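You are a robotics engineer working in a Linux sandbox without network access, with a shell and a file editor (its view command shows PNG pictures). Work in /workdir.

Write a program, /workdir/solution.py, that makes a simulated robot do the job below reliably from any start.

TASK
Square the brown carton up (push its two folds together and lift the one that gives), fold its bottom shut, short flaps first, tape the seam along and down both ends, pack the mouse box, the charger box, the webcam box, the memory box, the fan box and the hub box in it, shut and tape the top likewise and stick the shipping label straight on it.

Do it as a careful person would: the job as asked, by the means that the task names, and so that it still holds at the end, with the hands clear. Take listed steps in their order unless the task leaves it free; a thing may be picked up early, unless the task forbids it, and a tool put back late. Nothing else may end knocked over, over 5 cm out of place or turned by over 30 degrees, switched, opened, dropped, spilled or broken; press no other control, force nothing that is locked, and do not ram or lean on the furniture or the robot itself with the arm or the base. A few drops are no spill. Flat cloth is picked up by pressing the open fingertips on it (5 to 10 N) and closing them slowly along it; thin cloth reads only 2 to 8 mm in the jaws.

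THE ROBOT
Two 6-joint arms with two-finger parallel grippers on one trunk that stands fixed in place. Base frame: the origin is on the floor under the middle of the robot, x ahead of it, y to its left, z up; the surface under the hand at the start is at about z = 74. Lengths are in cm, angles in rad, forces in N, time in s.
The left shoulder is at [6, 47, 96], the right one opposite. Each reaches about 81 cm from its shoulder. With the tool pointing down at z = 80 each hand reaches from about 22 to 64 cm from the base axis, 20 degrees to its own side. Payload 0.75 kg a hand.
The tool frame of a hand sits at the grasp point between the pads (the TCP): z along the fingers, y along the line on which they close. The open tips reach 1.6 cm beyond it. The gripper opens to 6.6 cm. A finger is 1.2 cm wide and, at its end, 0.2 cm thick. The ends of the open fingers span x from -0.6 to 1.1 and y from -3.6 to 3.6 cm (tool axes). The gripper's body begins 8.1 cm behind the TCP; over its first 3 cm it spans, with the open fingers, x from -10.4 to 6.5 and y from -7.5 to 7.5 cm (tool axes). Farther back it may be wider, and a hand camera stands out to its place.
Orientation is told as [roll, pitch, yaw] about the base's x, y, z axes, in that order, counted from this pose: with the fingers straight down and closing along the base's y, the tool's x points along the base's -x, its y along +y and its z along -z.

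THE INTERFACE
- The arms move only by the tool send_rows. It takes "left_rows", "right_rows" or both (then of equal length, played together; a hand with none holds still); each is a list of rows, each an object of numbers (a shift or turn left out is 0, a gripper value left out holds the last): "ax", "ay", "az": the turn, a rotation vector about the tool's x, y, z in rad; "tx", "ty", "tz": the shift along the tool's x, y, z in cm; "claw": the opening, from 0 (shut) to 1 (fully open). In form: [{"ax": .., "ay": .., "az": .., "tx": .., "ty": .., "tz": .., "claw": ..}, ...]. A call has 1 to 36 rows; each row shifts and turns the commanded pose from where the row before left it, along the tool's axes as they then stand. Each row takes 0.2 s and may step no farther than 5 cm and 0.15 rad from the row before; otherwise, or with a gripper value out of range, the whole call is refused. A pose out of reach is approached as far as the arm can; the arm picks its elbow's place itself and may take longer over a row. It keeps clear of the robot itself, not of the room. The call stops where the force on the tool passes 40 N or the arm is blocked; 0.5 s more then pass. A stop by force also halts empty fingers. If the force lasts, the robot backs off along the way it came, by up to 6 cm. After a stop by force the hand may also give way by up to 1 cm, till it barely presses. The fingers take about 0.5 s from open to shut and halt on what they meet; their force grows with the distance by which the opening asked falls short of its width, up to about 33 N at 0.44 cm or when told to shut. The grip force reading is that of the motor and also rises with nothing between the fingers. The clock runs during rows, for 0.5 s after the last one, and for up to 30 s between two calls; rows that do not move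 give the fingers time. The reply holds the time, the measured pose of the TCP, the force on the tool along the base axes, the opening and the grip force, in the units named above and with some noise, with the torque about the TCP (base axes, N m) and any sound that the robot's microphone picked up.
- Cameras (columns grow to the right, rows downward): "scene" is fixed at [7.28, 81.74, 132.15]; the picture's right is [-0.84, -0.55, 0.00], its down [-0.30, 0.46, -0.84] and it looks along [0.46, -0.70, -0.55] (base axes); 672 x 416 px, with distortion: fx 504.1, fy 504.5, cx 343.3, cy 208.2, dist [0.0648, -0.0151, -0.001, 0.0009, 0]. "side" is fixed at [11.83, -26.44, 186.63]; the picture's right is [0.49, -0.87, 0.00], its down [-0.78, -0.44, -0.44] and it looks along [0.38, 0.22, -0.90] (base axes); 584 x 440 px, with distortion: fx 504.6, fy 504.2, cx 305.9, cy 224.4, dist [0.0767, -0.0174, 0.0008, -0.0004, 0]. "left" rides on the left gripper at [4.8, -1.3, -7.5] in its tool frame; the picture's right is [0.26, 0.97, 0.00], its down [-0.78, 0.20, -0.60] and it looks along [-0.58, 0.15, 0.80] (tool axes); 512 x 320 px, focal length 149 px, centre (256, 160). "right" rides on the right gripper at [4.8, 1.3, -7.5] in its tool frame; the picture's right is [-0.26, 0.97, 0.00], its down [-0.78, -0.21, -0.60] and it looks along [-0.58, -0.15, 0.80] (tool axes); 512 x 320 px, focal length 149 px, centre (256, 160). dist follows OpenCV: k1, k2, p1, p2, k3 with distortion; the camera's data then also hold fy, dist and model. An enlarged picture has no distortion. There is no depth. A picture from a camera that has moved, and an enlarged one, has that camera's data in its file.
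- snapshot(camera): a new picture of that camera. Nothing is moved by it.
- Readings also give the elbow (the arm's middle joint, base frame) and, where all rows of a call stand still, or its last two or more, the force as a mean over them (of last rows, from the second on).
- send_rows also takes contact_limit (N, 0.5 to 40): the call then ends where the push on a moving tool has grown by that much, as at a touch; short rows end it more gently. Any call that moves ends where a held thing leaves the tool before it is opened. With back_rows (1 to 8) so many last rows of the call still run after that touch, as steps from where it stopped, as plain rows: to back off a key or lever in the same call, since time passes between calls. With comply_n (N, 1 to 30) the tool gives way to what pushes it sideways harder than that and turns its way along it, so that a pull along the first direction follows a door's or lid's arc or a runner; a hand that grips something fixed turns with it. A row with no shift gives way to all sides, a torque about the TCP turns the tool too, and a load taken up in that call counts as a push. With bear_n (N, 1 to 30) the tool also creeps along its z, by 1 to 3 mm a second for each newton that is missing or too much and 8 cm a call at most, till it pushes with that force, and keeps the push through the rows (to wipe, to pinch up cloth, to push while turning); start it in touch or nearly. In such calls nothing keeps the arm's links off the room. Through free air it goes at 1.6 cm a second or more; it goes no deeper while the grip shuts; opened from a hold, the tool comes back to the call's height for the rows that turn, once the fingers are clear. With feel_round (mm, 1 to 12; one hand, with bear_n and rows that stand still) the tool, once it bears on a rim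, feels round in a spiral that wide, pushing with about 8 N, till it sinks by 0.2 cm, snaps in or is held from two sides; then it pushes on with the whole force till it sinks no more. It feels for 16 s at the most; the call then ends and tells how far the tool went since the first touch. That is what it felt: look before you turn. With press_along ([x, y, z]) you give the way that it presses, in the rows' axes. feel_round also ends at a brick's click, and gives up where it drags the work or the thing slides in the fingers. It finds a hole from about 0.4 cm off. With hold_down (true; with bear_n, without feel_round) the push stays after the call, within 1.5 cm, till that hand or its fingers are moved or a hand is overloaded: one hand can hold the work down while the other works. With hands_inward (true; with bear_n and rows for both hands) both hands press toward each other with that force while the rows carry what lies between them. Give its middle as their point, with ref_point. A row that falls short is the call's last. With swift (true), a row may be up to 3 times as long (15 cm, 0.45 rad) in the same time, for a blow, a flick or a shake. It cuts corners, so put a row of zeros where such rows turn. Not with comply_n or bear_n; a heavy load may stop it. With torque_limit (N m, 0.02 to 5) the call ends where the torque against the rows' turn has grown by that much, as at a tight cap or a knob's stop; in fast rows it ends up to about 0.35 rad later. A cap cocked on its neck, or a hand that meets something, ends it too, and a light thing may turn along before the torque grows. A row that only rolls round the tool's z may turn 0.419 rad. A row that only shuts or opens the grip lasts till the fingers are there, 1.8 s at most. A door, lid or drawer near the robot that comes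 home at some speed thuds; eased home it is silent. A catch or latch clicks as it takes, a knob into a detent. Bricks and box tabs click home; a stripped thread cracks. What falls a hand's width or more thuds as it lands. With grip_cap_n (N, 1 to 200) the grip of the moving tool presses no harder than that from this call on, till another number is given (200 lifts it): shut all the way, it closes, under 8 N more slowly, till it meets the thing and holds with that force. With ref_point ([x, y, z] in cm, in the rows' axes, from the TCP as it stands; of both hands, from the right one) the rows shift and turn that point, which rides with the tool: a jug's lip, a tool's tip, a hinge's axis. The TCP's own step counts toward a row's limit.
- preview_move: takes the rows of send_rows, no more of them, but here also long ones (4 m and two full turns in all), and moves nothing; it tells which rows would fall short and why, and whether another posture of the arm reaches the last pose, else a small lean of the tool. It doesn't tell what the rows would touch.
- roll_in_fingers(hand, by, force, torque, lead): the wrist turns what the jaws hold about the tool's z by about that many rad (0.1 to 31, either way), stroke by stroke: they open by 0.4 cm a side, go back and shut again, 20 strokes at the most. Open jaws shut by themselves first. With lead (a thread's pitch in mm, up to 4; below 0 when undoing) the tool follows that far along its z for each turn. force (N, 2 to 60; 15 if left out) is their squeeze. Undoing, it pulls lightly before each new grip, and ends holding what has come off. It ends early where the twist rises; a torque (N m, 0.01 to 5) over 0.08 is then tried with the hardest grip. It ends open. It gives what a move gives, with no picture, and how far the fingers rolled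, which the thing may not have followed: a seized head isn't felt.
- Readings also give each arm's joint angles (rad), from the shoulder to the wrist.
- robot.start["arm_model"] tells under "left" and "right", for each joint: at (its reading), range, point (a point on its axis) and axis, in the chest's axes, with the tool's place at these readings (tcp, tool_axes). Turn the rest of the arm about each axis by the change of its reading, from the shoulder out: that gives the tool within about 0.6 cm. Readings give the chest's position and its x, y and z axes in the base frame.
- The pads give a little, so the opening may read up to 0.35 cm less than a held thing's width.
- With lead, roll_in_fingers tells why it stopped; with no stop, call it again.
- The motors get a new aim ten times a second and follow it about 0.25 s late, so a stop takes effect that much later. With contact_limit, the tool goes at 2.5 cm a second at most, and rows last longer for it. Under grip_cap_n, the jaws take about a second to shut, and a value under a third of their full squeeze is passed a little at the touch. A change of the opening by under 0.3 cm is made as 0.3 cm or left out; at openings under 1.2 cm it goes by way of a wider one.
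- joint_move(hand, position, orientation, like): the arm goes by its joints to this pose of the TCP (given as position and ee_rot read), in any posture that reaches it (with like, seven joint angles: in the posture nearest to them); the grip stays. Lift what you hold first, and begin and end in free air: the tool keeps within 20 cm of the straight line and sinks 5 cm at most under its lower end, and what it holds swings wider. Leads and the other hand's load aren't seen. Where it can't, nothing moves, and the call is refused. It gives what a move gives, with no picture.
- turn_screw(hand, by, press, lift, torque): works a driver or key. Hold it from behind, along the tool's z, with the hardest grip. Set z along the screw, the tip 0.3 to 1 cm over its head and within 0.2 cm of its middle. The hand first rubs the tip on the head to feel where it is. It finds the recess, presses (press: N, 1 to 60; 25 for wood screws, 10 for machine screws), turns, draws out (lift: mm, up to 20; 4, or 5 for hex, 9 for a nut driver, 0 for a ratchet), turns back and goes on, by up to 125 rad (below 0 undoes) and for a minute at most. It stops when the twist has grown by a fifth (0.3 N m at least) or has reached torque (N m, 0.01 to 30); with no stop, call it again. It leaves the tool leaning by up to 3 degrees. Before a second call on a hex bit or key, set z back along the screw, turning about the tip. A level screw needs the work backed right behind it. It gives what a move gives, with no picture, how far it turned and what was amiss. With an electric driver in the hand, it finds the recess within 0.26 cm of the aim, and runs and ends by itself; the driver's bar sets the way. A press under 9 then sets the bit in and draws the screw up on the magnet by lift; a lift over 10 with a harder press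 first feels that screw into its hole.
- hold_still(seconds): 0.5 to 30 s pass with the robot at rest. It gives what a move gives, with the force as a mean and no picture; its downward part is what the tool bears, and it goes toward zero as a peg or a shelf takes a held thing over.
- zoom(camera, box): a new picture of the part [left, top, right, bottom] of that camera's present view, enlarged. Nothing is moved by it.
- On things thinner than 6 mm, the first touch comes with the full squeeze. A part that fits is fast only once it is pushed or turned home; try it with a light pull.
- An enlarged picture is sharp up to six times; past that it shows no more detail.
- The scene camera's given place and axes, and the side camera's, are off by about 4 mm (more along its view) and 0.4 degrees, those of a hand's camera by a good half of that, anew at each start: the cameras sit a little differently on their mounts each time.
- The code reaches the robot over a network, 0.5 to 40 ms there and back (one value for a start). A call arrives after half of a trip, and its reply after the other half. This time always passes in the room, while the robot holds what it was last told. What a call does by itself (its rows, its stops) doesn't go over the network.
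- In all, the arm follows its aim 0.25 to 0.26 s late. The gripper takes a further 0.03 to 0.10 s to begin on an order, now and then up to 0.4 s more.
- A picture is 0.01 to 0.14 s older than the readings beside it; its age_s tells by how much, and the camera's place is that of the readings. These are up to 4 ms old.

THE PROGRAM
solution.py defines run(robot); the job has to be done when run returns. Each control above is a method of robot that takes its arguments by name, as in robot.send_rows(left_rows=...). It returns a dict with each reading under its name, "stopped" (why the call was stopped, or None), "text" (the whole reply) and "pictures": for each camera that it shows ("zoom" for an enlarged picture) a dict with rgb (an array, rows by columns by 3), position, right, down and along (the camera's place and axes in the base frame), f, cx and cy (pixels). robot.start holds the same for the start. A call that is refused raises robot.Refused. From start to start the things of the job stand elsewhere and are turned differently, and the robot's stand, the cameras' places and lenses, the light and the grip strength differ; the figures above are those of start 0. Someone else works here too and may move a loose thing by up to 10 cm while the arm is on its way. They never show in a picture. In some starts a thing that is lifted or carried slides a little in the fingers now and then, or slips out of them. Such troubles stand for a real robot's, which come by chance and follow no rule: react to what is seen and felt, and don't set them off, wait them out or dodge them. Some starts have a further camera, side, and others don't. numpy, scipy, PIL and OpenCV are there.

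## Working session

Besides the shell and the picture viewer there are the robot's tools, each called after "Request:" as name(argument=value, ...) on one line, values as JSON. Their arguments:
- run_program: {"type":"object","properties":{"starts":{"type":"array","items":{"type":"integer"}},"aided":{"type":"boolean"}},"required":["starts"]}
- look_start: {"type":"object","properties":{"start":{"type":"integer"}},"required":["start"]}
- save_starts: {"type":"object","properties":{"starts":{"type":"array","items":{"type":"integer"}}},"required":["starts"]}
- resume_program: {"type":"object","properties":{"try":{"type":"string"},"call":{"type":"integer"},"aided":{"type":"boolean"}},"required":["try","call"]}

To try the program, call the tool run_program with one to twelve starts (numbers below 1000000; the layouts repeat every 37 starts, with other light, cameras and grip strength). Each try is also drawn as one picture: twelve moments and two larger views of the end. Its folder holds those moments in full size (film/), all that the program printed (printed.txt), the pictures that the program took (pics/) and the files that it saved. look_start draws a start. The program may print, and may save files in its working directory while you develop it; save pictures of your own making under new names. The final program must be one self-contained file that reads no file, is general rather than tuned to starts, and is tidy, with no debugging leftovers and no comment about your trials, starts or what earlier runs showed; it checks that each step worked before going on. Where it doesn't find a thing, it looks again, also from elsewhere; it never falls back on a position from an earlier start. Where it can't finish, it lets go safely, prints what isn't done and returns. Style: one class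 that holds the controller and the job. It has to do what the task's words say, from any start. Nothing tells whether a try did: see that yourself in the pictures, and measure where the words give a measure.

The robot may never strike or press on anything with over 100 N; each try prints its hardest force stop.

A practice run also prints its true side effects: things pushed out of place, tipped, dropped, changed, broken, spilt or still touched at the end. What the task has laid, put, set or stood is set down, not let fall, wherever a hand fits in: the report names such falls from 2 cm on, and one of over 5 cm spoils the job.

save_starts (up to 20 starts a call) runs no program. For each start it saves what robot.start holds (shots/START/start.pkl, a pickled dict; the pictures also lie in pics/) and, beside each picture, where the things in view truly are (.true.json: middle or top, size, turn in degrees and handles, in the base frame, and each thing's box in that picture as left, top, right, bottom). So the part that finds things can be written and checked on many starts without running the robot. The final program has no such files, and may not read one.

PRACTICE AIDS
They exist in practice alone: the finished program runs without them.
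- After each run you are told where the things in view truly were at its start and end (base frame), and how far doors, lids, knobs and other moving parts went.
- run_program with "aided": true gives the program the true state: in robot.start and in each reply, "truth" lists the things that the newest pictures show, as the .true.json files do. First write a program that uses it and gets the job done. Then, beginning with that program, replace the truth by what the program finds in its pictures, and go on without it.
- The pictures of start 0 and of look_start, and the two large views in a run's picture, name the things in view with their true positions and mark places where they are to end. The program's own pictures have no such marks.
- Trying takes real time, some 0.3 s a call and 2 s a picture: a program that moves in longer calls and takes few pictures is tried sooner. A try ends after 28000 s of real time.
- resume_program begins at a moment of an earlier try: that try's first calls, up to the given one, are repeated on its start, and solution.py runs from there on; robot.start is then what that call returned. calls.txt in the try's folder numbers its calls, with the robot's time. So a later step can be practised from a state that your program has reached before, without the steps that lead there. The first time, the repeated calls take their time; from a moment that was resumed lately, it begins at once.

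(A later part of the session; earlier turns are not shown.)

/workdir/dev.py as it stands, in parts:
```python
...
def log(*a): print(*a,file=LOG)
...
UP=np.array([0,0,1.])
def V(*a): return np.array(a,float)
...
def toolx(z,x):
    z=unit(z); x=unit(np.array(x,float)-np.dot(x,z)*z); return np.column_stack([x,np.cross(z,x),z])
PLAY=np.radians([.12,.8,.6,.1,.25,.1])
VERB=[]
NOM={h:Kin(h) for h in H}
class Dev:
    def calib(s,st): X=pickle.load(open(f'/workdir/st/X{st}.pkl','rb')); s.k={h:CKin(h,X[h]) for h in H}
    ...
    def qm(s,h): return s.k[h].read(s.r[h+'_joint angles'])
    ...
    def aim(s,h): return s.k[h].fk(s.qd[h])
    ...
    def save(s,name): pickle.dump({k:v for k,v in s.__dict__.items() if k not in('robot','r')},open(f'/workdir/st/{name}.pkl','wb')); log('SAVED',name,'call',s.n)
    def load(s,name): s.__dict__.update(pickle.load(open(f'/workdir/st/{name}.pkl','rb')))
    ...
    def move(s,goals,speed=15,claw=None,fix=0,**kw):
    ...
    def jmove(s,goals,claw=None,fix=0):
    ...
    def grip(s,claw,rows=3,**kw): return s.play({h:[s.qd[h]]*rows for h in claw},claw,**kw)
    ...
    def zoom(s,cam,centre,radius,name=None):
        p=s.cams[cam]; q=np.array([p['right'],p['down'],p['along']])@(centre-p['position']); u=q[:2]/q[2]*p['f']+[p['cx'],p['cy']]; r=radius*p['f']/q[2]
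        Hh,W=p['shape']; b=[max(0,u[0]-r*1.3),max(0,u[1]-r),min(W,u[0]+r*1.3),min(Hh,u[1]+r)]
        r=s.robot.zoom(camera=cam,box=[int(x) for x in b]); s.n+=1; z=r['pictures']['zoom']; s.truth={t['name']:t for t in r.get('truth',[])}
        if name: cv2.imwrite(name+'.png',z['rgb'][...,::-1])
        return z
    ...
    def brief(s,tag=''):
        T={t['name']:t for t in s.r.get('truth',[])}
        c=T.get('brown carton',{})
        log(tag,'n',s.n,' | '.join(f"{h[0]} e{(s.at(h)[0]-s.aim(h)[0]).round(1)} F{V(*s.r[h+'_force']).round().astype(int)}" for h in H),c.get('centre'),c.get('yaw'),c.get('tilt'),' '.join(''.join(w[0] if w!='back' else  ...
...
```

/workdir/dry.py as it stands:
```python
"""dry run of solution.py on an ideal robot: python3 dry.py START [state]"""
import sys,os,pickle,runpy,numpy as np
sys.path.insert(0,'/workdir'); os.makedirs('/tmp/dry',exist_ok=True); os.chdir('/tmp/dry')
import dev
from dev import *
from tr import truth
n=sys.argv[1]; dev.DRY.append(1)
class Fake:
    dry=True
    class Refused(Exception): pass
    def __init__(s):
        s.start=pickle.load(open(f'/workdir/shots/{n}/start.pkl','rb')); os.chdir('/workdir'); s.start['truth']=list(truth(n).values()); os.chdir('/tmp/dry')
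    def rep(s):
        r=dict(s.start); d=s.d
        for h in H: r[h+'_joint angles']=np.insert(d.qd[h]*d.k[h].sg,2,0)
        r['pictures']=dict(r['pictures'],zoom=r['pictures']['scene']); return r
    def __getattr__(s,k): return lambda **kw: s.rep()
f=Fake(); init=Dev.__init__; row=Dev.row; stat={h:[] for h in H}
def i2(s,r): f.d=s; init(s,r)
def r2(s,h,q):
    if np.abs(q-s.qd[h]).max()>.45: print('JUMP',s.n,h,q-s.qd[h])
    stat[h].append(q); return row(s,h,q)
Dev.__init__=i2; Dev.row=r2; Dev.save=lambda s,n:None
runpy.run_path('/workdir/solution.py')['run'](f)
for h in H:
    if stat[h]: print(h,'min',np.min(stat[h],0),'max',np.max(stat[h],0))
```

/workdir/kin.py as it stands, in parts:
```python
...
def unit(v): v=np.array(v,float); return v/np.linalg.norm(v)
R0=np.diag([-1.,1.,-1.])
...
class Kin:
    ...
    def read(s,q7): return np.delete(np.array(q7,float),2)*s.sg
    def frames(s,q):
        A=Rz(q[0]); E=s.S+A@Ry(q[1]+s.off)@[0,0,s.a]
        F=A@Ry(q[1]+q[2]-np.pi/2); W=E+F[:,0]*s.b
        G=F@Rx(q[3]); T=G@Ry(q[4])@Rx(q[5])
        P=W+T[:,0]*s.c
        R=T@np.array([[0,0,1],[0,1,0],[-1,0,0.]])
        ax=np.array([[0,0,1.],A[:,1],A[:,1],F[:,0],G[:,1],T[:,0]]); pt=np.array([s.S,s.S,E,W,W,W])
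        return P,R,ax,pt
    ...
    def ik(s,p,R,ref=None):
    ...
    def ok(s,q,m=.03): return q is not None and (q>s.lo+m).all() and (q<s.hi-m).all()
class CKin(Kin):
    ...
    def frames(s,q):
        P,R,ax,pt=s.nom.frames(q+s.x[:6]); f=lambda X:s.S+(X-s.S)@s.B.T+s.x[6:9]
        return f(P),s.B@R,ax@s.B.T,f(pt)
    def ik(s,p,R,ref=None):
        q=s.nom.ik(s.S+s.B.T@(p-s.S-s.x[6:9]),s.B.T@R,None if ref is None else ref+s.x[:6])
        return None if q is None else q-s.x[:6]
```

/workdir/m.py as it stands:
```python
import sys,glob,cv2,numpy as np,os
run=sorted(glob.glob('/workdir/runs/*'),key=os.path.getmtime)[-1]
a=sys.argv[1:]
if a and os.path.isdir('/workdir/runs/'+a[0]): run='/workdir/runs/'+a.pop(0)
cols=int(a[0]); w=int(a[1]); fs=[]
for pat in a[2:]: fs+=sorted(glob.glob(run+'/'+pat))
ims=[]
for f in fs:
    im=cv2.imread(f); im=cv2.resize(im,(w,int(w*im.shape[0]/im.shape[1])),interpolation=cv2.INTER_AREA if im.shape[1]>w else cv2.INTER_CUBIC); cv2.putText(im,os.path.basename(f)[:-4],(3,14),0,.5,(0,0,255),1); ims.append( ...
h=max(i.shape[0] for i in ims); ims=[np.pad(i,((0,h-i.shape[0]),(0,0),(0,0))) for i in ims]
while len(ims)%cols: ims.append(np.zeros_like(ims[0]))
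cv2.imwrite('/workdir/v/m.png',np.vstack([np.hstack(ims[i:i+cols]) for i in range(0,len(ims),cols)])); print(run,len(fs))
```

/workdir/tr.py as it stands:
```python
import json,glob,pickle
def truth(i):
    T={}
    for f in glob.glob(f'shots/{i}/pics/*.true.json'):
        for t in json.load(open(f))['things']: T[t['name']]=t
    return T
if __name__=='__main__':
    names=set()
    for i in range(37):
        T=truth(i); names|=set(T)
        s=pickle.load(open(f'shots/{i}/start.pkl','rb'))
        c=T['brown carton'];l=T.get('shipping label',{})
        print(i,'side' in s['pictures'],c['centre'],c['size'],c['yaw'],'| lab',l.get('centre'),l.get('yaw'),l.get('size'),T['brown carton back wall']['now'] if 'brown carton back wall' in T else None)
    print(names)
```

```bash
cd /workdir; ./lg; python m.py 4 360 a.png 'b*.png' c.png d.png e.png
```

```text
{'left': array([-0.65,  0.24,  1.26, -0.26,  1.12, -0.62]), 'right': array([0.65, 0.49, 1.24, 0.43, 1.06, 2.13])}
fix left [-1.24 -3.24  4.49  0.49 -2.4  -1.03] [-0.93 -0.81 -0.6   0.09 -1.32 -0.11] [ 0.12 -0.8   2.37  0.1   0.25 -0.1 ]
fix left [-0.44 -3.24  2.49  0.37 -1.02 -1.03] [-0.93 -2.97 -0.6   0.09 -1.32 -0.87] [ 0.12 -0.8   2.37  0.44  0.25 -0.1 ]
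fix left [-0.44 -1.4   2.31  0.09 -0.79 -0.4 ] [-0.93 -2.97 -0.6   0.09 -1.32 -0.87] [ 0.12 -0.8   2.37  0.51  0.25 -0.1 ]
fix left [-0.44 -1.4   2.2   0.09 -0.79 -0.4 ] [-0.93 -2.97 -0.6   0.09 -1.32 -0.87] [ 0.12 -0.8   2.37  0.59  0.25 -0.1 ]
a n 136 l e[ 0.8 -0.2  0.1] F[ 6 -4  2] | r e[-0.2  0.  -0. ] F[ 0 -2  7] [30.8, -0.5, 87.1] -95.0 90 kbf=-0 kw=96 fbf=0 lbf=1 lw=84 rbf=0 rw=84
SAVED t0 call 136
b20 n 138 l e[ 1.7 -0.1  1.6] F[-4  8  0] | r e[-0.3 -0.  -0.1] F[-1 -2  9] [30.6, -1.5, 87.1] -95.0 90 kbf=-0 kw=92 fbf=0 lbf=18 lw=88 rbf=0 rw=88
b50 n 140 l e[ 1.9 -0.3  1.6] F[-5  9 -1] | r e[-0.3 -0.  -0.1] F[ 0 -3  9] [30.5, -2.5, 87.2] -95.0 90 kbf=-0 kw=89 fbf=0 lbf=43 lw=91 rbf=0 rw=91
b90 n 142 l e[ 1.  -0.3  0.9] F[ 3 -3  6] | r e[-0.3 -0.  -0.1] F[-1 -1  8] [30.5, -1.9, 87.1] -95.0 90 kbf=-1 kw=91 fbf=0 lbf=81 lw=89 rbf=0 rw=89
SAVED t1 call 142
c n 144 l e[ 1.   0.4 -0.3] F[ 7 -7  0] | r e[-0.3  0.  -0.1] F[-2 -1  8] [30.6, -1.4, 87.1] -95.0 90 kbf=-1 kw=93 fbf=0 lbf=40 lw=87 rbf=0 rw=87
d n 146 l e[ 1.1 -0.2  0.7] F[ 0 -5  5] | r e[-0.3  0.  -0.1] F[ 0 -1  7] [30.5, -1.4, 87.1] -95.0 90 kbf=-1 ktf=-0 kw=93 lbf=123 ltf=1 lw=87 rbf=0
held n 147 l e[ 1.2 -0.1  0.6] F[ 0 -2  6] | r e[-0.3  0.  -0.1] F[ 0 -2  8] [30.5, -1.4, 87.1] -95.0 90 kbf=-1 ktf=-0 kw=93 lbf=125 ltf=1 lw=87 rbf=0
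e n 149 l e[ 1.7 -0.2  1.2] F[ 7 -6  1] | r e[-0.3  0.  -0.1] F[-1 -2  7] [30.6, -1.5, 87.1] -95.0 90 kbf=-1 kw=92 fbf=-2 lbf=72 lw=88 rbf=0 rw=88
later n 150 l e[ 1.7 -0.   1.2] F[ 6 -5 -1] | r e[-0.3  0.  -0.1] F[ 0 -2  6] [30.6, -1.5, 87.1] -95.0 90 kbf=-1 kw=92 fbf=-2 lbf=72 lw=88 rbf=0 rw=88
SAVED t2 call 150
/workdir/runs/038_start4 7
```

View /workdir/v/m.png

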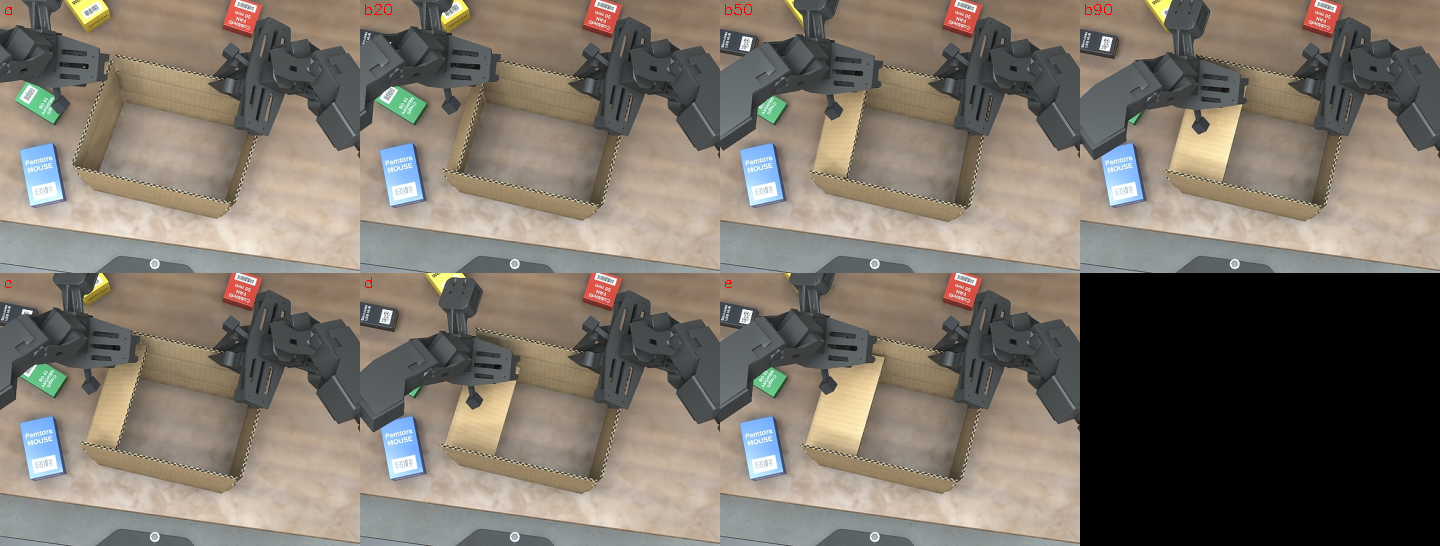

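```bash
cd /workdir
cat > job.py <<'EOF'
from dev import *
S={L:-1,Rt:1}; OTHER={L:Rt,Rt:L}
class Job(Dev):
    def frame(s,x,y,yaw,z=None):
        s.c=V(x,y,z or s.c[2]); s.u=V(np.cos(np.radians(yaw)),np.sin(np.radians(yaw)),0); s.v=np.cross(UP,s.u)
    def P(s,u,v,w=0): return s.c+s.u*u+s.v*v+UP*w
    def pic(s,tag,cam='side',r=20): s.zoom(cam,s.c,r,tag); s.brief(tag)
    def resync(s,h):
        p,R=s.aim(h); s.move({h:(p+3*UP,R)},contact_limit=.5); log('resync',s.r['stopped'])
    def short(s,h,a,r=5,out=0,up=0,side=5):
        o=S[h]*s.u; a=np.radians(a); z=unit(-UP-o*(.45 if a<2.2 else .2)+s.v*.35); R=toolx(z,-s.v)
        tip=s.c+o*(10.9+out)+r*(UP*np.cos(a)-o*np.sin(a))+.45*(o*np.cos(a)+UP*np.sin(a))+up*UP+side*s.v
        return tip-1.5*z,R
    def pinch(s,h,back=0,up=0):
        o=S[h]*s.u; z=-UP*np.cos(.6)-o*np.sin(.6); return s.c+7.85*s.v+o*4+(6.7+up)*UP-back*z,toolx(z,-o)
    def fold_short(s,h,amax=152):
        s.jmove({h:s.short(h,0,out=3,up=8)},claw={h:0})
        s.move({h:s.short(h,0,6.3,out=1.5)},fix=.2)
        s.move({h:[s.short(h,a,r) for a,r in((0,6.3),(25,6.3),(50,6),(70,5.5),(90,5),(115,5),(135,5),(amax,5))]},8); s.grip({h:0},20); s.pic('in'+h)
        s.move({h:[s.short(h,a,r) for a,r in((120,5),(90,5),(40,5),(15,12))]},10); s.pic('out'+h)
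    def long(s,h,a,r=6,out=0,up=0,on=0):
        o=S[h]*s.v; a=np.radians(a)
        if h==L: z=unit(s.v+.35*s.u-.55*UP); R=toolx(z,-UP); low=.6
        else: z=unit(-UP-.8*s.u-.25*s.v); R=toolx(z,-s.u); low=.35
        n=o*np.cos(a)+UP*np.sin(a)
        tip=s.c+.4*UP+o*(7.85+out-on)+r*(UP*np.cos(a)-o*np.sin(a))+.2*n+up*UP+s.u*s.mid
        return tip-1.6*z+n*abs(n@R[:,0])*.55+n*abs(n@R[:,1])*.2,R
EOF
cat > solution.py <<'EOF'
import sys; sys.path.insert(0,'/workdir')
from job import *
def run(robot):
    d=Job(robot); d.load('t0'); d.calib(4); d.frame(38.7,-2.2,-95,91.8); d.mid=0
    d.hi={h:PLAY.copy() for h in H}; d.lo={h:-PLAY for h in H}; d.resync(L); VERB.append(1)
    d.fold_short(L); d.save('t1')
    d.jmove({L:d.pinch(L,8)},claw={L:.7})
    d.grip({Rt:.7}); d.move({Rt:d.pinch(Rt,9)})
    d.move({L:d.pinch(L)},fix=.2); d.grip({L:0},5)
    d.fold_short(Rt); d.save('t2')
    d.grip({L:.7}); d.move({L:d.pinch(L,10)})
    d.jmove({L:d.long(L,0,out=3,up=6),Rt:d.long(Rt,0,out=3,up=6)},claw={L:0}); log(d.qd)
    d.move({h:d.long(h,0,out=1.5) for h in H},fix=.2); d.pic('l0')
    d.move({h:[d.long(h,a) for a in (0,15,30)] for h in H},6); d.pic('l1')
    d.move({h:[d.long(h,a,r) for a,r in ((50,6),(70,5.5),(90,4.5))] for h in H},6); d.pic('l2')
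    d.move({L:d.long(L,90,4.5,on=5,up=-.3)},6); d.pic('l3')
    d.move({Rt:d.long(Rt,90,4.5,up=10)}); d.pic('l4'); d.pic('l5','scene'); d.save('t3')
EOF
python dry.py 4
```

```text
Traceback (most recent call last):
  File "/workdir/dry.py", line 24, in <module>
    runpy.run_path('/workdir/solution.py')['run'](f)
    ~~~~~~~~~~~~~~~~~~~~~~~~~~~~~~~~~~~~~~~~~~~~~^^^
  File "/workdir/solution.py", line 12, in run
    d.jmove({L:d.long(L,0,out=3,up=6),Rt:d.long(Rt,0,out=3,up=6)},claw={L:0}); log(d.qd)
    ~~~~~~~^^^^^^^^^^^^^^^^^^^^^^^^^^^^^^^^^^^^^^^^^^^^^^^^^^^^^^^^^^^^^^^^^^
  File "/workdir/dev.py", line 72, in jmove
    if not s.k[h].ok(G[h]): raise RuntimeError(f'unreachable {h} {g} {G[h]}')
                            ^^^^^^^^^^^^^^^^^^^^^^^^^^^^^^^^^^^^^^^^^^^^^^^^^
RuntimeError: unreachable right (array([ 50.2 ,  -4.19, 105.43]), array([[ 0.22,  0.97, -0.14],
       [ 0.77, -0.08,  0.63],
       [ 0.59, -0.24, -0.77]])) None
```

Request:
resume_program(try="038_start4", call=136, aided=true)

```text
start 4: the program crashed; ended at 371 s after 31 calls; force stops 0; side effects: none; picture: runs/039_start4/film.png
truly, at the start (base frame, cm): brown carton middle [44.5, 1.3, 74.2], turned -91.0 degrees; mouse box middle [33.2, 18.3, 75.9], turned -71.0 degrees; brown carton inside top [40.0, 1.3, 82.3], turned -91.0 degrees; charger box middle [42.4, 34.0, 75.7], turned -69.0 degrees; webcam box middle [63.4, 16.1, 76.3], turned -46.0 degrees; memory box middle [45.3, 21.3, 75.0], turned 156.0 degrees; fan box middle [65.4, -11.1, 75.2], turned 79.0 degrees; hub box middle [55.2, 27.7, 75.2], turned -3.0 degrees; shipping label middle [64.2, -56.7, 81.5], turned -97.0 degrees; brown carton back bottom flap middle [35.2, -14.6, 75.1], turned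 to 0.0 degrees (shut 90.0, open 0.0); brown carton back wall middle [44.3, -14.7, 75.1], turned to 178.0 degrees (shut 90.0, open 0.0); brown carton front bottom flap middle [35.3, 1.4, 74.2], turned to 0.0 degrees (shut 90.0, open 0.0); brown carton left bottom flap middle [35.8, 4.4, 74.8], turned to 0.0 degrees (shut 90.0, open 0.0); brown carton left wall middle [44.5, 4.3, 74.8], turned to 2.0 degrees (shut 90.0, open 0.0); brown carton back top flap middle [53.4, -14.8, 75.1], turned to 0.0 degrees (shut 90.0, open 0.0); brown carton left top flap middle [53.3, 4.2, 74.8], turned to 0.0 degrees (shut 90.0, open 0.0)
truly, at the end (base frame, cm): brown carton middle [33.2, 5.1, 87.1], turned -97.0 degrees; mouse box middle [32.3, 20.9, 75.9], turned -56.0 degrees; brown carton inside top [41.3, 4.1, 91.6], turned -97.0 degrees; charger box middle [42.4, 34.0, 75.7], turned -69.0 degrees; webcam box middle [63.4, 16.2, 76.3], turned -47.0 degrees; memory box middle [46.1, 21.9, 75.0], turned 158.0 degrees; fan box middle [65.4, -11.1, 75.2], turned 79.0 degrees; hub box middle [55.2, 27.7, 75.2], turned -3.0 degrees; shipping label middle [64.2, -56.7, 81.5], turned -97.0 degrees; brown carton right bottom flap middle [38.8, -10.2, 95.9], turned to 1.3 degrees (shut 90.0, open 0.0); brown carton back bottom flap middle [47.1, -3.5, 96.3], turned to 0.1 degrees (shut 90.0, open 0.0); brown carton left bottom flap middle [41.5, 11.8, 95.9], turned to 1.5 degrees (shut 90.0, open 0.0); brown carton front bottom flap middle [33.2, 5.1, 96.3], turned to 0.3 degrees (shut 90.0, open 0.0); brown carton right wall middle [38.8, -10.3, 87.1], turned to 64.5 degrees (shut 90.0, open 0.0); brown carton back wall middle [47.1, -3.5, 87.1], turned to 115.5 degrees (shut 90.0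, open 0.0); brown carton left wall middle [41.6, 11.9, 87.1], turned to 64.5 degrees (shut 90.0, open 0.0)
truly, parts that move: brown carton back bottom flap turns from 90 (shut) to 0 (open) degrees: 0 at the start, -2.5 to 0.4 on the way, 0.1 at the end; brown carton back wall turns from 90 (shut) to 0 (open) degrees: 178 at the start, 45.3 to 178 on the way, 115.5 at the end; brown carton front bottom flap turns from 90 (shut) to 0 (open) degrees: 0 at the start, 0 to 0.3 on the way, 0.3 at the end; brown carton left bottom flap turns from 90 (shut) to 0 (open) degrees: 0 at the start, 0 to 2.4 on the way, 1.5 at the end; brown carton left wall turns from 90 (shut) to 0 (open) degrees: 2 at the start, 2 to 134.7 on the way, 64.5 at the end; brown carton back top flap turns from 90 (shut) to 0 (open) degrees: 0 at the start, 0 to 0.6 on the way, -0 at the end; brown carton left top flap turns from 90 (shut) to 0 (open) degrees: 0 at the start, -1.1 to 0 on the way, -1.1 at the end; brown carton right bottom flap turns from 90 (shut) to 0 (open) degrees: 0.1 at the start, 0.1 to 2.4 on the way, 1.3 at the end
Traceback (most recent call last):
  File "solution.py", line 12, in run
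    d.jmove({L:d.long(L,0,out=3,up=6),Rt:d.long(Rt,0,out=3,up=6)},claw={L:0}); log(d.qd)
    ~~~~~~~^^^^^^^^^^^^^^^^^^^^^^^^^^^^^^^^^^^^^^^^^^^^^^^^^^^^^^^^^^^^^^^^^^
  File "/workdir/dev.py", line 72, in jmove
    if not s.k[h].ok(G[h]): raise RuntimeError(f'unreachable {h} {g} {G[h]}')
                            ^^^^^^^^^^^^^^^^^^^^^^^^^^^^^^^^^^^^^^^^^^^^^^^^^
RuntimeError: unreachable right (array([ 50.2 ,  -4.19, 105.43]), array([[ 0.22,  0.97, -0.14],
       [ 0.77, -0.08,  0.63],
       [ 0.59, -0.24, -0.77]])) None
```

```bash
cd /workdir; ./lg; python m.py 5 360 inleft.png outleft.png inright.png outright.png 'l?.png'
```

```text
STOP 137 stopped in row 1 (left hand): the force on the tool changed by as much as was asked; the commanded pose now lies on the row's line, as far along as the tool got
resync stopped in row 1 (left hand): the force on the tool changed by as much as was asked; the commanded pose now lies on the row's line, as far along as the tool got
fix left [-0.04 -0.8  -0.59  0.23  0.24 -0.11] [-0.15 -0.8  -0.6   0.09 -0.03 -0.1 ] [0.12 0.08 0.07 0.1  0.25 0.  ]
fix left [-0.04 -0.8  -0.19  0.06 -0.04  0.12] [-0.15 -1.52 -0.77  0.09 -0.03 -0.  ] [0.12 0.08 0.07 0.15 0.21 0.  ]
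fix left [-0.04 -0.69 -0.19  0.17 -0.04  0.12] [-0.15 -2.14 -0.95  0.09 -0.03 -0.  ] [0.12 0.08 0.07 0.15 0.17 0.11]
inleft n 145 l e[ 0.2 -0.8  2.7] F[ 2 -4 13] | r e[ 0.4 -0.7  0.1] F[ 2 -3  2] [34.7, -14.3, 87.3] -97.0 89 kbf=-0 kw=45 fbf=0 lbf=2 ltf=-1 lw=135 rbf=0
outleft n 147 l e[ 0.1  0.  -0.2] F[ 0  0 -4] | r e[-0.1 -0.2  0.2] F[0 0 0] [30.7, -2.7, 87.5] -96.0 90 kbf=-0 kw=87 fbf=0 lbf=2 lw=93 rbf=0 rw=93
SAVED t1 call 147
fix left [-0.19 -0.11 -0.05  0.06  0.07 -0.32] [-0.33 -2.14 -0.95  0.09  0.03 -0.  ] [ 0.12 -0.02  0.07  0.2   0.17  0.11]
fix left [ 0.09 -0.11 -0.22 -0.06  0.24 -0.03] [-0.25 -2.24 -0.95  0.09  0.17 -0.03] [ 0.12 -0.02  0.07  0.2   0.17  0.11]
fix right [ 0.47  1.57 -0.8  -0.63  0.36  0.19] [-0.12 -0.8  -0.6  -0.67  0.07 -0.1 ] [ 0.54  2.21 -0.12  0.1   0.25  0.27]
fix right [-0.1   0.08 -0.51  0.11  0.36 -0.21] [-0.12 -0.8  -1.06 -0.57  0.07 -0.1 ] [ 0.45  2.29 -0.12  0.1   0.57  0.08]
fix right [ 0.41 -0.21  0.41 -1.04 -0.15  0.7 ] [ 0.25 -0.8  -0.69 -0.57  0.07  0.07] [ 0.45  2.1  -0.12 -0.1   0.44  0.08]
fix right [ 0.07  1.05  0.29 -0.29 -0.04  0.59] [ 0.25  0.15 -0.69 -0.83  0.04  0.07] [ 0.51  2.1   0.14 -0.1   0.44  0.61]
inright n 163 l e[0.8 0.5 0.5] F[ 5 -2 -2] | r e[0.2 1.  2.5] F[ 1  5 12] [38.8, 11.1, 87.4] -93.0 88 kbf=-1 kw=144 fbf=0 lbf=2 rbf=2 rtf=-0 rw=36
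outright n 165 l e[0.5 0.3 0.6] F[ 2 -2  0] | r e[ 0.  -0.1  0.1] F[ 0  1 -3] [33.3, 5.5, 87.4] -95.0 90 kbf=0 kw=119 fbf=0 lbf=2 lw=61 rbf=1 rw=61
SAVED t2 call 165
/workdir/runs/039_start4 4
```

View /workdir/v/m.png

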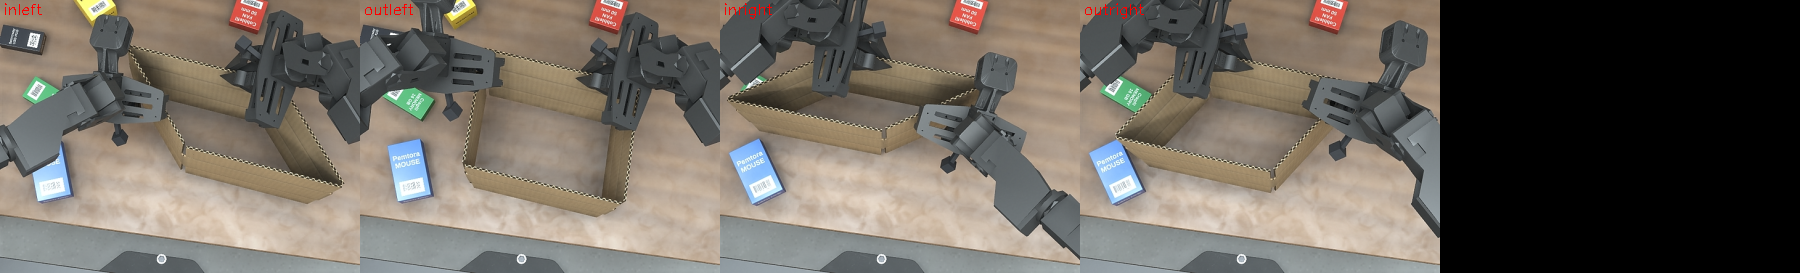

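```bash
cd /workdir
python - <<'EOF'
s=open('job.py').read()
s=s.replace("""        p,R=s.aim(h); s.move({h:(p+3*UP,R)},contact_limit=.5); log('resync',s.r['stopped'])""","""        p,R=s.cmd[h]; s.r=s.robot.joint_move(hand=h,position=p.tolist(),orientation=Rot.from_matrix(R@R0).as_euler('xyz').tolist()); s.n+=1; log('resync',s.r['stopped'],s.r['text'][-300:],np.degrees(s.qd[h]-s.qm(h)))""")
s=s.replace("up=0,side=5)","up=0,side=6.25)").replace("s.short(h,0,6.3,out=1.5)","s.short(h,0,6.8,out=1.5)")
s=s.replace("s.move({h:[s.short(h,a,r) for a,r in((0,6.3),(25,6.3),(50,6),(70,5.5),(90,5),(115,5),(135,5),(amax,5))]},8);","s.move({h:[s.short(h,a,r) for a,r in((0,6.8),(25,6.8))]},3); s.brief('25')\n        s.move({h:[s.short(h,a,r,side=5.5) for a,r in((50,6.3),(70,5.5),(90,5),(115,5),(135,5),(amax,5))]},8);")
s=s.replace("[s.short(h,a,r) for a,r in((120,5)","[s.short(h,a,r,side=5.5) for a,r in((120,5)").replace("-.25*s.v); R=toolx","+.1*s.v); R=toolx")
open('job.py','w').write(s)
s=open('solution.py').read()
s=s.replace("d.frame(38.7,-2.2","d.frame(38.95,-2.6").replace("out=3,up=6","out=2.5,up=4").replace("d.grip({Rt:.7}); d.move({Rt:d.pinch(Rt,9)})","d.grip({Rt:.7}); d.move({Rt:d.pinch(Rt,9)}); d.resync(Rt)")
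open('solution.py','w').write(s)
EOF
python dry.py 4
```

```text
left min [-1.44  0.23  0.77 -0.6   0.63 -2.12] max [-0.58  0.72  1.78  1.46  1.44 -0.58]
right min [ 0.58  0.07  0.99 -0.3   0.59  0.77] max [0.86 0.56 1.7  0.51 1.24 2.23]
```

Request:
resume_program(try="038_start4", call=136, aided=true)

```text
start 4: the program ran to its end; ended at 389 s after 47 calls; force stops 0; side effects: parcel back bottom is still touched; parcel front bottom is still touched; picture: runs/040_start4/film.png
truly, at the start (base frame, cm): brown carton middle [44.5, 1.3, 74.2], turned -91.0 degrees; mouse box middle [33.2, 18.3, 75.9], turned -71.0 degrees; brown carton inside top [40.0, 1.3, 82.3], turned -91.0 degrees; charger box middle [42.4, 34.0, 75.7], turned -69.0 degrees; webcam box middle [63.4, 16.1, 76.3], turned -46.0 degrees; memory box middle [45.3, 21.3, 75.0], turned 156.0 degrees; fan box middle [65.4, -11.1, 75.2], turned 79.0 degrees; hub box middle [55.2, 27.7, 75.2], turned -3.0 degrees; shipping label middle [64.2, -56.7, 81.5], turned -97.0 degrees; brown carton back bottom flap middle [35.2, -14.6, 75.1], turned to 0.0 degrees (shut 90.0, open 0.0); brown carton back wall middle [44.3, -14.7, 75.1], turned to 178.0 degrees (shut 90.0, open 0.0); brown carton front bottom flap middle [35.3, 1.4, 74.2], turned to 0.0 degrees (shut 90.0, open 0.0); brown carton left bottom flap middle [35.8, 4.4, 74.8], turned to 0.0 degrees (shut 90.0, open 0.0); brown carton left wall middle [44.5, 4.3, 74.8], turned to 2.0 degrees (shut 90.0, open 0.0); brown carton back top flap middle [53.4, -14.8, 75.1], turned to 0.0 degrees (shut 90.0, open 0.0); brown carton left top flap middle [53.3, 4.2, 74.8], turned to 0.0 degrees (shut 90.0, open 0.0)
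truly, at the end (base frame, cm): brown carton middle [32.1, 0.4, 87.1], turned -113.0 degrees; mouse box middle [32.8, 18.7, 75.9], turned -70.0 degrees; brown carton inside top [39.7, -2.7, 91.6], turned -113.0 degrees; charger box middle [42.4, 34.0, 75.7], turned -69.0 degrees; webcam box middle [63.4, 16.2, 76.3], turned -47.0 degrees; memory box middle [45.3, 21.3, 75.0], turned 156.0 degrees; fan box middle [65.4, -11.1, 75.2], turned 79.0 degrees; hub box middle [55.2, 27.7, 75.2], turned -3.0 degrees; shipping label middle [64.2, -56.7, 81.5], turned -97.0 degrees; brown carton front bottom flap middle [35.9, -1.1, 92.4], turned to 87.4 degrees (shut 90.0, open 0.0); brown carton back bottom flap middle [43.5, -4.4, 92.4], turned to 86.9 degrees (shut 90.0, open 0.0); brown carton right bottom flap middle [37.0, -9.4, 91.8], turned to 89.6 degrees (shut 90.0, open 0.0); brown carton left bottom flap middle [42.4, 3.8, 91.8], turned to 89.6 degrees (shut 90.0, open 0.0); brown carton back wall middle [47.2, -6.0, 87.1], turned to 90.6 degrees (shut 90.0, open 0.0); brown carton right wall middle [35.4, -13.1, 87.1], turned to 89.4 degrees (shut 90.0, open 0.0); brown carton left wall middle [44.0, 7.5, 87.1], turned to 89.4 degrees (shut 90.0, open 0.0)
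truly, parts that move: brown carton back bottom flap turns from 90 (shut) to 0 (open) degrees: 0 at the start, -0.9 to 87 on the way, 86.9 at the end; brown carton back wall turns from 90 (shut) to 0 (open) degrees: 178 at the start, 79.3 to 178 on the way, 90.6 at the end; brown carton front bottom flap turns from 90 (shut) to 0 (open) degrees: 0 at the start, 0 to 87.6 on the way, 87.4 at the end; brown carton left bottom flap turns from 90 (shut) to 0 (open) degrees: 0 at the start, 0 to 143.5 on the way, 89.6 at the end; brown carton left wall turns from 90 (shut) to 0 (open) degrees: 2 at the start, 2 to 100.7 on the way, 89.4 at the end; brown carton back top flap turns from 90 (shut) to 0 (open) degrees: 0 at the start, 0 to 0.8 on the way, 0.6 at the end; brown carton left top flap turns from 90 (shut) to 0 (open) degrees: 0 at the start, 0 to 0.7 on the way, 0.7 at the end; brown carton right bottom flap turns from 90 (shut) to 0 (open) degrees: 0.1 at the start, 0.1 to 141.4 on the way, 89.6 at the end
```

```bash
cd /workdir; ./lg; python m.py 5 360 inleft.png outleft.png inright.png outright.png 'l?.png'
```

```text
resync None 2, -1.4, 8.5]
right_torque: [-0.09, 0.05, 0.06]
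right_width: 0.23
right_finger_force: 33.0
right_joint angles: [0.646, 0.489, 0.0, 1.253, 0.44, 1.059, 2.121]
right_elbow: [21.4, -35.39, 119.71]
chest position: [-0.01, 0.02, 96.0]
chest axes: [[1.0, 0.0, 0.0001], [0.0, 1.0, 0.0], [-0.0001, 0.0, 1.0]] [ 0.65  0.49 -2.21 -0.31  0.98  0.4 ]
fix left [-0.11 -1.04 -0.23  0.   -0.53  0.03] [-0.22 -0.8  -0.6  -0.1  -0.73 -0.1 ] [ 0.12 -0.14  0.39  0.1   0.25  0.13]
fix left [ 0.01 -1.04 -0.23  0.12  0.16  0.03] [-0.21 -1.74 -0.81  0.01 -0.58 -0.1 ] [ 0.12 -0.14  0.39  0.1   0.25  0.13]
fix left [ 0.12 -0.75  0.06  0.   -0.3   0.03] [-0.1  -2.42 -0.76  0.01 -0.58 -0.1 ] [ 0.12 -0.14  0.39  0.1  -0.02  0.13]
fix left [ 0.01  0.05  0.17 -0.17  0.16  0.03] [-0.1  -2.37 -0.6   0.01 -0.44 -0.1 ] [ 0.13 -0.14  0.39  0.1  -0.02  0.13]
25 n 144 l e[ 0.6  0.8 -0.1] F[-7 10  0] | r e[-0.3 -0.  -0.1] F[-1 -1  7] [30.6, -5.2, 87.2] -95.0 90 kbf=-1 kw=79 fbf=0 lbf=15 lw=101 rbf=0 rw=101
inleft n 147 l e[-0.2 -0.3  0.5] F[ 4 -6  0] | r e[-0.2 -0.1 -0.1] F[ 0 -1  7] [30.7, -1.2, 87.1] -95.0 90 kbf=-1 ktf=1 kw=94 lbf=144 ltf=1 lw=86 rbf=0
outleft n 149 l e[-0.   0.  -0.3] F[-1  0 -4] | r e[-0.2 -0.1 -0.1] F[ 0 -2  7] [30.6, -1.6, 87.1] -95.0 90 kbf=-1 kw=92 fbf=0 lbf=95 lw=88 rbf=0 rw=88
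SAVED t1 call 149
resync None e: [-1.6, -1.6, -2.5]
right_torque: [-0.02, 0.07, 0.04]
right_width: 4.62
right_finger_force: 0.0
right_joint angles: [0.572, 0.346, 0.0, 1.239, 0.412, 1.234, 2.142]
right_elbow: [19.31, -38.49, 122.17]
chest position: [0.0, 0.02, 96.0]
chest axes: [[1.0, 0.0, 0.0], [0.0, 1.0, 0.0], [0.0, 0.0, 1.0]] [ 0.27 -0.2  -0.44  0.21  0.07  0.13]
fix left [-0.18 -0.47  0.14 -0.   -0.38 -0.18] [-0.26 -2.37 -0.6   0.01 -0.79 -0.1 ] [ 0.13 -0.56  0.39  0.1  -0.02  0.13]
fix left [ 0.05 -0.47 -0.09 -0.23  0.25  0.22] [-0.22 -2.79 -0.6  -0.11 -0.56  0.1 ] [ 0.13 -0.56  0.31 -0.1  -0.02  0.13]
fix right [-0.08 -1.05 -0.23  0.42 -0.56 -0.59] [-0.12 -0.8  -0.6  -0.1  -0.75 -0.11] [ 0.05 -0.15  0.39  0.1   0.25 -0.1 ]
fix right [-0.08 -1.05  0.17  0.13  0.02 -0.19] [-0.19 -1.75 -0.45 -0.1  -0.74 -0.27] [ 0.05 -0.15  0.39  0.22  0.25 -0.1 ]
fix right [ 0.03 -0.54 -0.    0.02  0.13  0.04] [-0.16 -2.23 -0.45 -0.1  -0.62 -0.24] [ 0.05 -0.15  0.39  0.23  0.25 -0.1 ]
25 n 163 l e[0.3 0.3 0.4] F[ 6  0 -2] | r e[ 0.3 -0.9 -0.4] F[ -5 -10   0] [30.9, -1.0, 87.2] -96.0 90 kbf=-0 kw=92 fbf=0 lbf=84 lw=88 rbf=22 rw=88
inright n 166 l e[-0.4 -0.3  0.5] F[ 1 -5 -4] | r e[-0.   0.4  0.7] F[4 8 2] [30.1, -1.5, 87.3] -96.0 90 kbf=-0 ktf=1 kw=92 lbf=84 rbf=141 rtf=-0 rw=88
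outright n 168 l e[-0.2 -0.2  0.5] F[ 3 -4 -1] | r e[-0.2 -0.1 -0.3] F[ 0 -1 -4] [30.3, -1.5, 87.3] -96.0 89 kbf=-0 kw=92 fbf=0 lbf=84 lw=88 rbf=83 rw=88
SAVED t2 call 168
{'left': array([-1.44,  0.23,  1.73,  1.18,  0.91, -1.74]), 'right': array([0.67, 0.56, 0.99, 0.39, 1.1 , 2.18])}
fix right [ 0.26  0.09 -0.09  0.11  0.17 -0.29] [-0.16 -2.15 -0.45 -0.1  -0.47 -0.5 ] [ 0.28 -0.15  0.31  0.33  0.25 -0.1 ]
l0 n 174 l e[-0.1  0.1  0. ] F[ 1 -1  3] | r e[ 0.1 -0.1  0. ] F[3 1 6] [30.3, -1.3, 87.1] -96.0 90 kbf=2 kw=92 fbf=0 lbf=84 lw=88 rbf=83 rw=88
l1 n 176 l e[-0.9 -0.3  0.3] F[-8  8  4] | r e[ 1.1 -0.8 -0.4] F[15  3  0] [31.5, 0.8, 87.1] -112.0 90 kbf=24 kw=90 fbf=25 lbf=84 lw=90 rbf=84 rw=90
l2 n 178 l e[-0.4 -0.4  1.1] F[ 0 -1  8] | r e[ 0.4 -0.2  0.7] F[ 1 -1  9] [31.4, 0.6, 87.1] -113.0 90 kbf=81 kw=90 fbf=78 lbf=89 lw=90 rbf=89 rw=90
l3 n 180 l e[-0.6 -0.4  0.8] F[-6  7  6] | r e[ 0.3 -0.2  0.2] F[3 0 5] [32.0, 0.4, 87.1] -113.0 90 kbf=87 kw=90 fbf=88 lbf=90 lw=90 rbf=90 rw=90
l4 n 182 l e[-0.4 -0.4  0.8] F[-5  4  7] | r e[-0.2 -0.1 -0.6] F[ 0  0 -4] [32.1, 0.4, 87.1] -113.0 90 kbf=87 kw=91 fbf=87 lbf=90 lw=89 rbf=90 rw=89
l5 n 183 l e[-0.4 -0.4  0.8] F[-5  4  7] | r e[-0.2 -0.1 -0.6] F[ 0  0 -4] [32.1, 0.4, 87.1] -113.0 90 kbf=87 kw=91 fbf=87 lbf=90 lw=89 rbf=90 rw=89
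SAVED t3 call 183
/workdir/runs/040_start4 10
```

View /workdir/v/m.png

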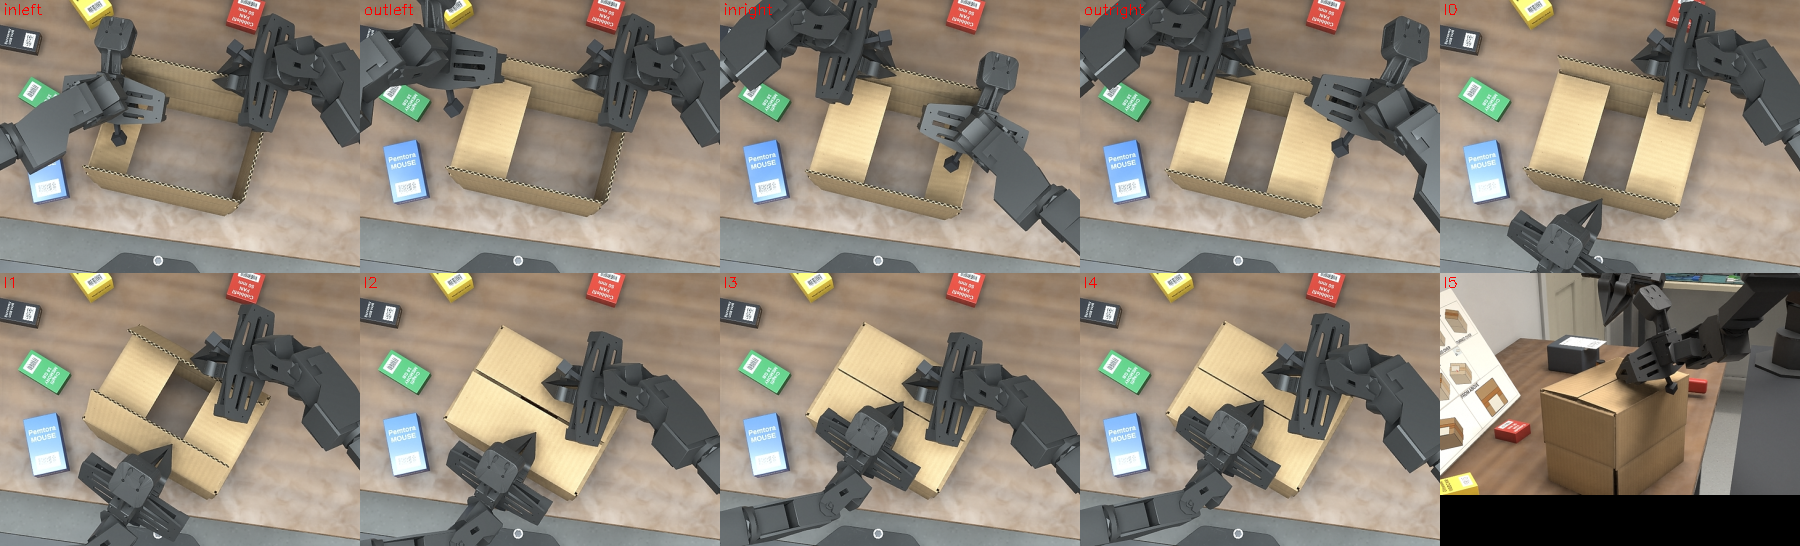

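```bash
cd /workdir; cp solution.py s_flap.py
cat > solution.py <<'EOF'
import sys; sys.path.insert(0,'/workdir')
from job import *
import dev
def run(robot):
    d=Job(robot); d.hi={h:np.zeros(6) for h in H}; d.lo=d.hi; rng=np.random.default_rng(1); out=[]
    MIR={Rt:np.ones(6),L:V(-1,1,1,-1,1,-1)}; log(robot.start['left_position'])
    for h in H: q=d.qm(h); d.resync(h); log(np.degrees(d.qm(h)-q))
    HAND=np.array([[0,3.6,1.6],[0,-3.6,1.6],[-11,0,-9.7],[-11,0,-14.5],[6.3,0,-7],[0,7.5,-9],[0,-7.5,-9],[0,0,-20.]])
    def clear(q):
        P,R,ax,pt=NOM[Rt].frames(q); X=P+HAND@R.T
        return X[:,2].min()>88 and X[:,0].max()<62 and X[:,1].max()<-5 and X[:,0].min()>14 and abs(q[4])>.35 and R[2,2]<0 and NOM[Rt].ok(q,.15)
    q=NOM[Rt].ik(V(35,-30,100),R0); d.jmove({h:q*MIR[h] for h in H})
    for i in range(60):
        while True:
            q1=q+rng.normal(size=6)*(.5 if i%2==0 else .06)
            if abs(q1-q).min()>.015 and all(clear(q+(q1-q)*f) for f in np.linspace(0,1,12)): break
        d.jmove({h:q1*MIR[h] for h in H}); a=[d.qm(h)*MIR[h] for h in H]
        if i%5==0: d.grip({h:1 for h in H},5)
        out.append((q,q1,a,[d.qm(h)*MIR[h] for h in H],[d.r[h+'_force'] for h in H])); q=q1
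    pickle.dump(out,open('id.pkl','wb'))
EOF
python dry.py 4
```

```text
left min [-1.04 -0.72  0.69 -0.21  0.54 -2.81] max [0.92 0.72 2.2  1.46 2.04 1.87]
right min [-0.92 -0.72  0.69 -1.46  0.54 -1.87] max [1.04 0.72 2.2  0.21 2.04 2.81]
```

Request:
run_program(starts=[4,11])

```text
start 4: the program ran to its end; ended at 132 s after 75 calls; force stops 0; side effects: none; picture: runs/041_start4/film.png
truly, at the start (base frame, cm): brown carton middle [44.5, 1.3, 74.2], turned -91.0 degrees; mouse box middle [33.2, 18.3, 75.9], turned -71.0 degrees; brown carton inside top [40.0, 1.3, 82.3], turned -91.0 degrees; charger box middle [42.4, 34.0, 75.7], turned -69.0 degrees; webcam box middle [63.4, 16.1, 76.3], turned -46.0 degrees; memory box middle [45.3, 21.3, 75.0], turned 156.0 degrees; fan box middle [65.4, -11.1, 75.2], turned 79.0 degrees; hub box middle [55.2, 27.7, 75.2], turned -3.0 degrees; shipping label middle [64.2, -56.7, 81.5], turned -97.0 degrees; brown carton back bottom flap middle [35.2, -14.6, 75.1], turned to 0.0 degrees (shut 90.0, open 0.0); brown carton back wall middle [44.3, -14.7, 75.1], turned to 178.0 degrees (shut 90.0, open 0.0); brown carton front bottom flap middle [35.3, 1.4, 74.2], turned to 0.0 degrees (shut 90.0, open 0.0); brown carton left bottom flap middle [35.8, 4.4, 74.8], turned to 0.0 degrees (shut 90.0, open 0.0); brown carton left wall middle [44.5, 4.3, 74.8], turned to 2.0 degrees (shut 90.0, open 0.0); brown carton back top flap middle [53.4, -14.8, 75.1], turned to 0.0 degrees (shut 90.0, open 0.0); brown carton left top flap middle [53.3, 4.2, 74.8], turned to 0.0 degrees (shut 90.0, open 0.0)
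truly, at the end (base frame, cm): brown carton middle [44.5, 1.3, 74.2], turned -91.0 degrees; mouse box middle [33.2, 18.3, 75.9], turned -71.0 degrees; brown carton inside top [40.0, 1.3, 82.3], turned -91.0 degrees; charger box middle [42.4, 34.0, 75.7], turned -69.0 degrees; webcam box middle [63.4, 16.1, 76.3], turned -46.0 degrees; memory box middle [45.3, 21.3, 75.0], turned 156.0 degrees; fan box middle [65.4, -11.1, 75.2], turned 79.0 degrees; hub box middle [55.2, 27.7, 75.2], turned -3.0 degrees; shipping label middle [64.2, -56.7, 81.5], turned -97.0 degrees; red tape gun middle [42.6, -42.5, 76.9], turned -3.0 degrees; label feeder middle [66.7, -57.0, 77.7], turned -97.0 degrees
truly, parts that move: brown carton back bottom flap turns from 90 (shut) to 0 (open) degrees: 0 at the start, 0 to 0 on the way, 0 at the end; brown carton back wall turns from 90 (shut) to 0 (open) degrees: 178 at the start, 178 to 178 on the way, 178 at the end; brown carton front bottom flap turns from 90 (shut) to 0 (open) degrees: 0 at the start, 0 to 0 on the way, 0 at the end; brown carton left bottom flap turns from 90 (shut) to 0 (open) degrees: 0 at the start, 0 to 0 on the way, 0 at the end; brown carton left wall turns from 90 (shut) to 0 (open) degrees: 2 at the start, 2 to 2 on the way, 2 at the end; brown carton back top flap turns from 90 (shut) to 0 (open) degrees: 0 at the start, 0 to 0 on the way, 0 at the end; brown carton left top flap turns from 90 (shut) to 0 (open) degrees: 0 at the start, 0 to 0 on the way, 0 at the end

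start 11: the program ran to its end; ended at 129 s after 75 calls; force stops 0; side effects: none; picture: runs/041_start11/film.png
truly, at the start (base frame, cm): brown carton middle [43.0, 13.0, 74.2], turned -90.0 degrees; mouse box middle [31.7, 37.5, 75.9], turned -166.0 degrees; brown carton inside top [38.5, 13.0, 82.3], turned -90.0 degrees; charger box middle [34.0, 50.0, 75.7], turned -77.0 degrees; webcam box middle [46.8, 29.4, 76.3], turned -106.0 degrees; memory box middle [62.6, 34.1, 75.0], turned -77.0 degrees; fan box middle [65.3, 11.9, 75.2], turned 164.0 degrees; hub box middle [56.7, 46.6, 75.2], turned -32.0 degrees; shipping label middle [53.5, -37.5, 81.5], turned -90.0 degrees; brown carton back bottom flap middle [33.9, -3.0, 75.1], turned to 0.0 degrees (shut 90.0, open 0.0); brown carton back wall middle [43.0, -3.0, 75.1], turned to 178.0 degrees (shut 90.0, open 0.0); brown carton back top flap middle [52.1, -3.0, 75.1], turned to 0.0 degrees (shut 90.0, open 0.0); brown carton front bottom flap middle [33.9, 13.0, 74.2], turned to 0.0 degrees (shut 90.0, open 0.0); brown carton left bottom flap middle [34.3, 16.0, 74.8], turned to 0.0 degrees (shut 90.0, open 0.0); brown carton left wall middle [43.0, 16.0, 74.8], turned to 2.0 degrees (shut 90.0, open 0.0); red tape gun middle [44.9, -22.5, 76.9], turned 0.0 degrees
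truly, at the end (base frame, cm): brown carton middle [43.0, 13.0, 74.2], turned -90.0 degrees; mouse box middle [31.7, 37.5, 75.9], turned -166.0 degrees; brown carton inside top [38.5, 13.0, 82.3], turned -90.0 degrees; charger box middle [34.0, 50.0, 75.7], turned -77.0 degrees; webcam box middle [46.8, 29.4, 76.3], turned -106.0 degrees; memory box middle [62.6, 34.1, 75.0], turned -77.0 degrees; fan box middle [65.3, 11.9, 75.2], turned 164.0 degrees; hub box middle [56.7, 46.6, 75.2], turned -32.0 degrees; shipping label middle [53.5, -37.5, 81.5], turned -90.0 degrees
truly, parts that move: brown carton back bottom flap turns from 90 (shut) to 0 (open) degrees: 0 at the start, 0 to 0 on the way, 0 at the end; brown carton back wall turns from 90 (shut) to 0 (open) degrees: 178 at the start, 178 to 178 on the way, 178 at the end; brown carton back top flap turns from 90 (shut) to 0 (open) degrees: 0 at the start, 0 to 0 on the way, 0 at the end; brown carton front bottom flap turns from 90 (shut) to 0 (open) degrees: 0 at the start, 0 to 0 on the way, 0 at the end; brown carton left bottom flap turns from 90 (shut) to 0 (open) degrees: 0 at the start, 0 to 0 on the way, 0 at the end; brown carton left wall turns from 90 (shut) to 0 (open) degrees: 2 at the start, 2 to 2 on the way, 2 at the end; brown carton left top flap turns from 90 (shut) to 0 (open) degrees: 0 at the start, 0 to 0 on the way, 0 at the end; brown carton front top flap turns from 90 (shut) to 0 (open) degrees: 0 at the start, 0 to 0 on the way, 0 at the end
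```

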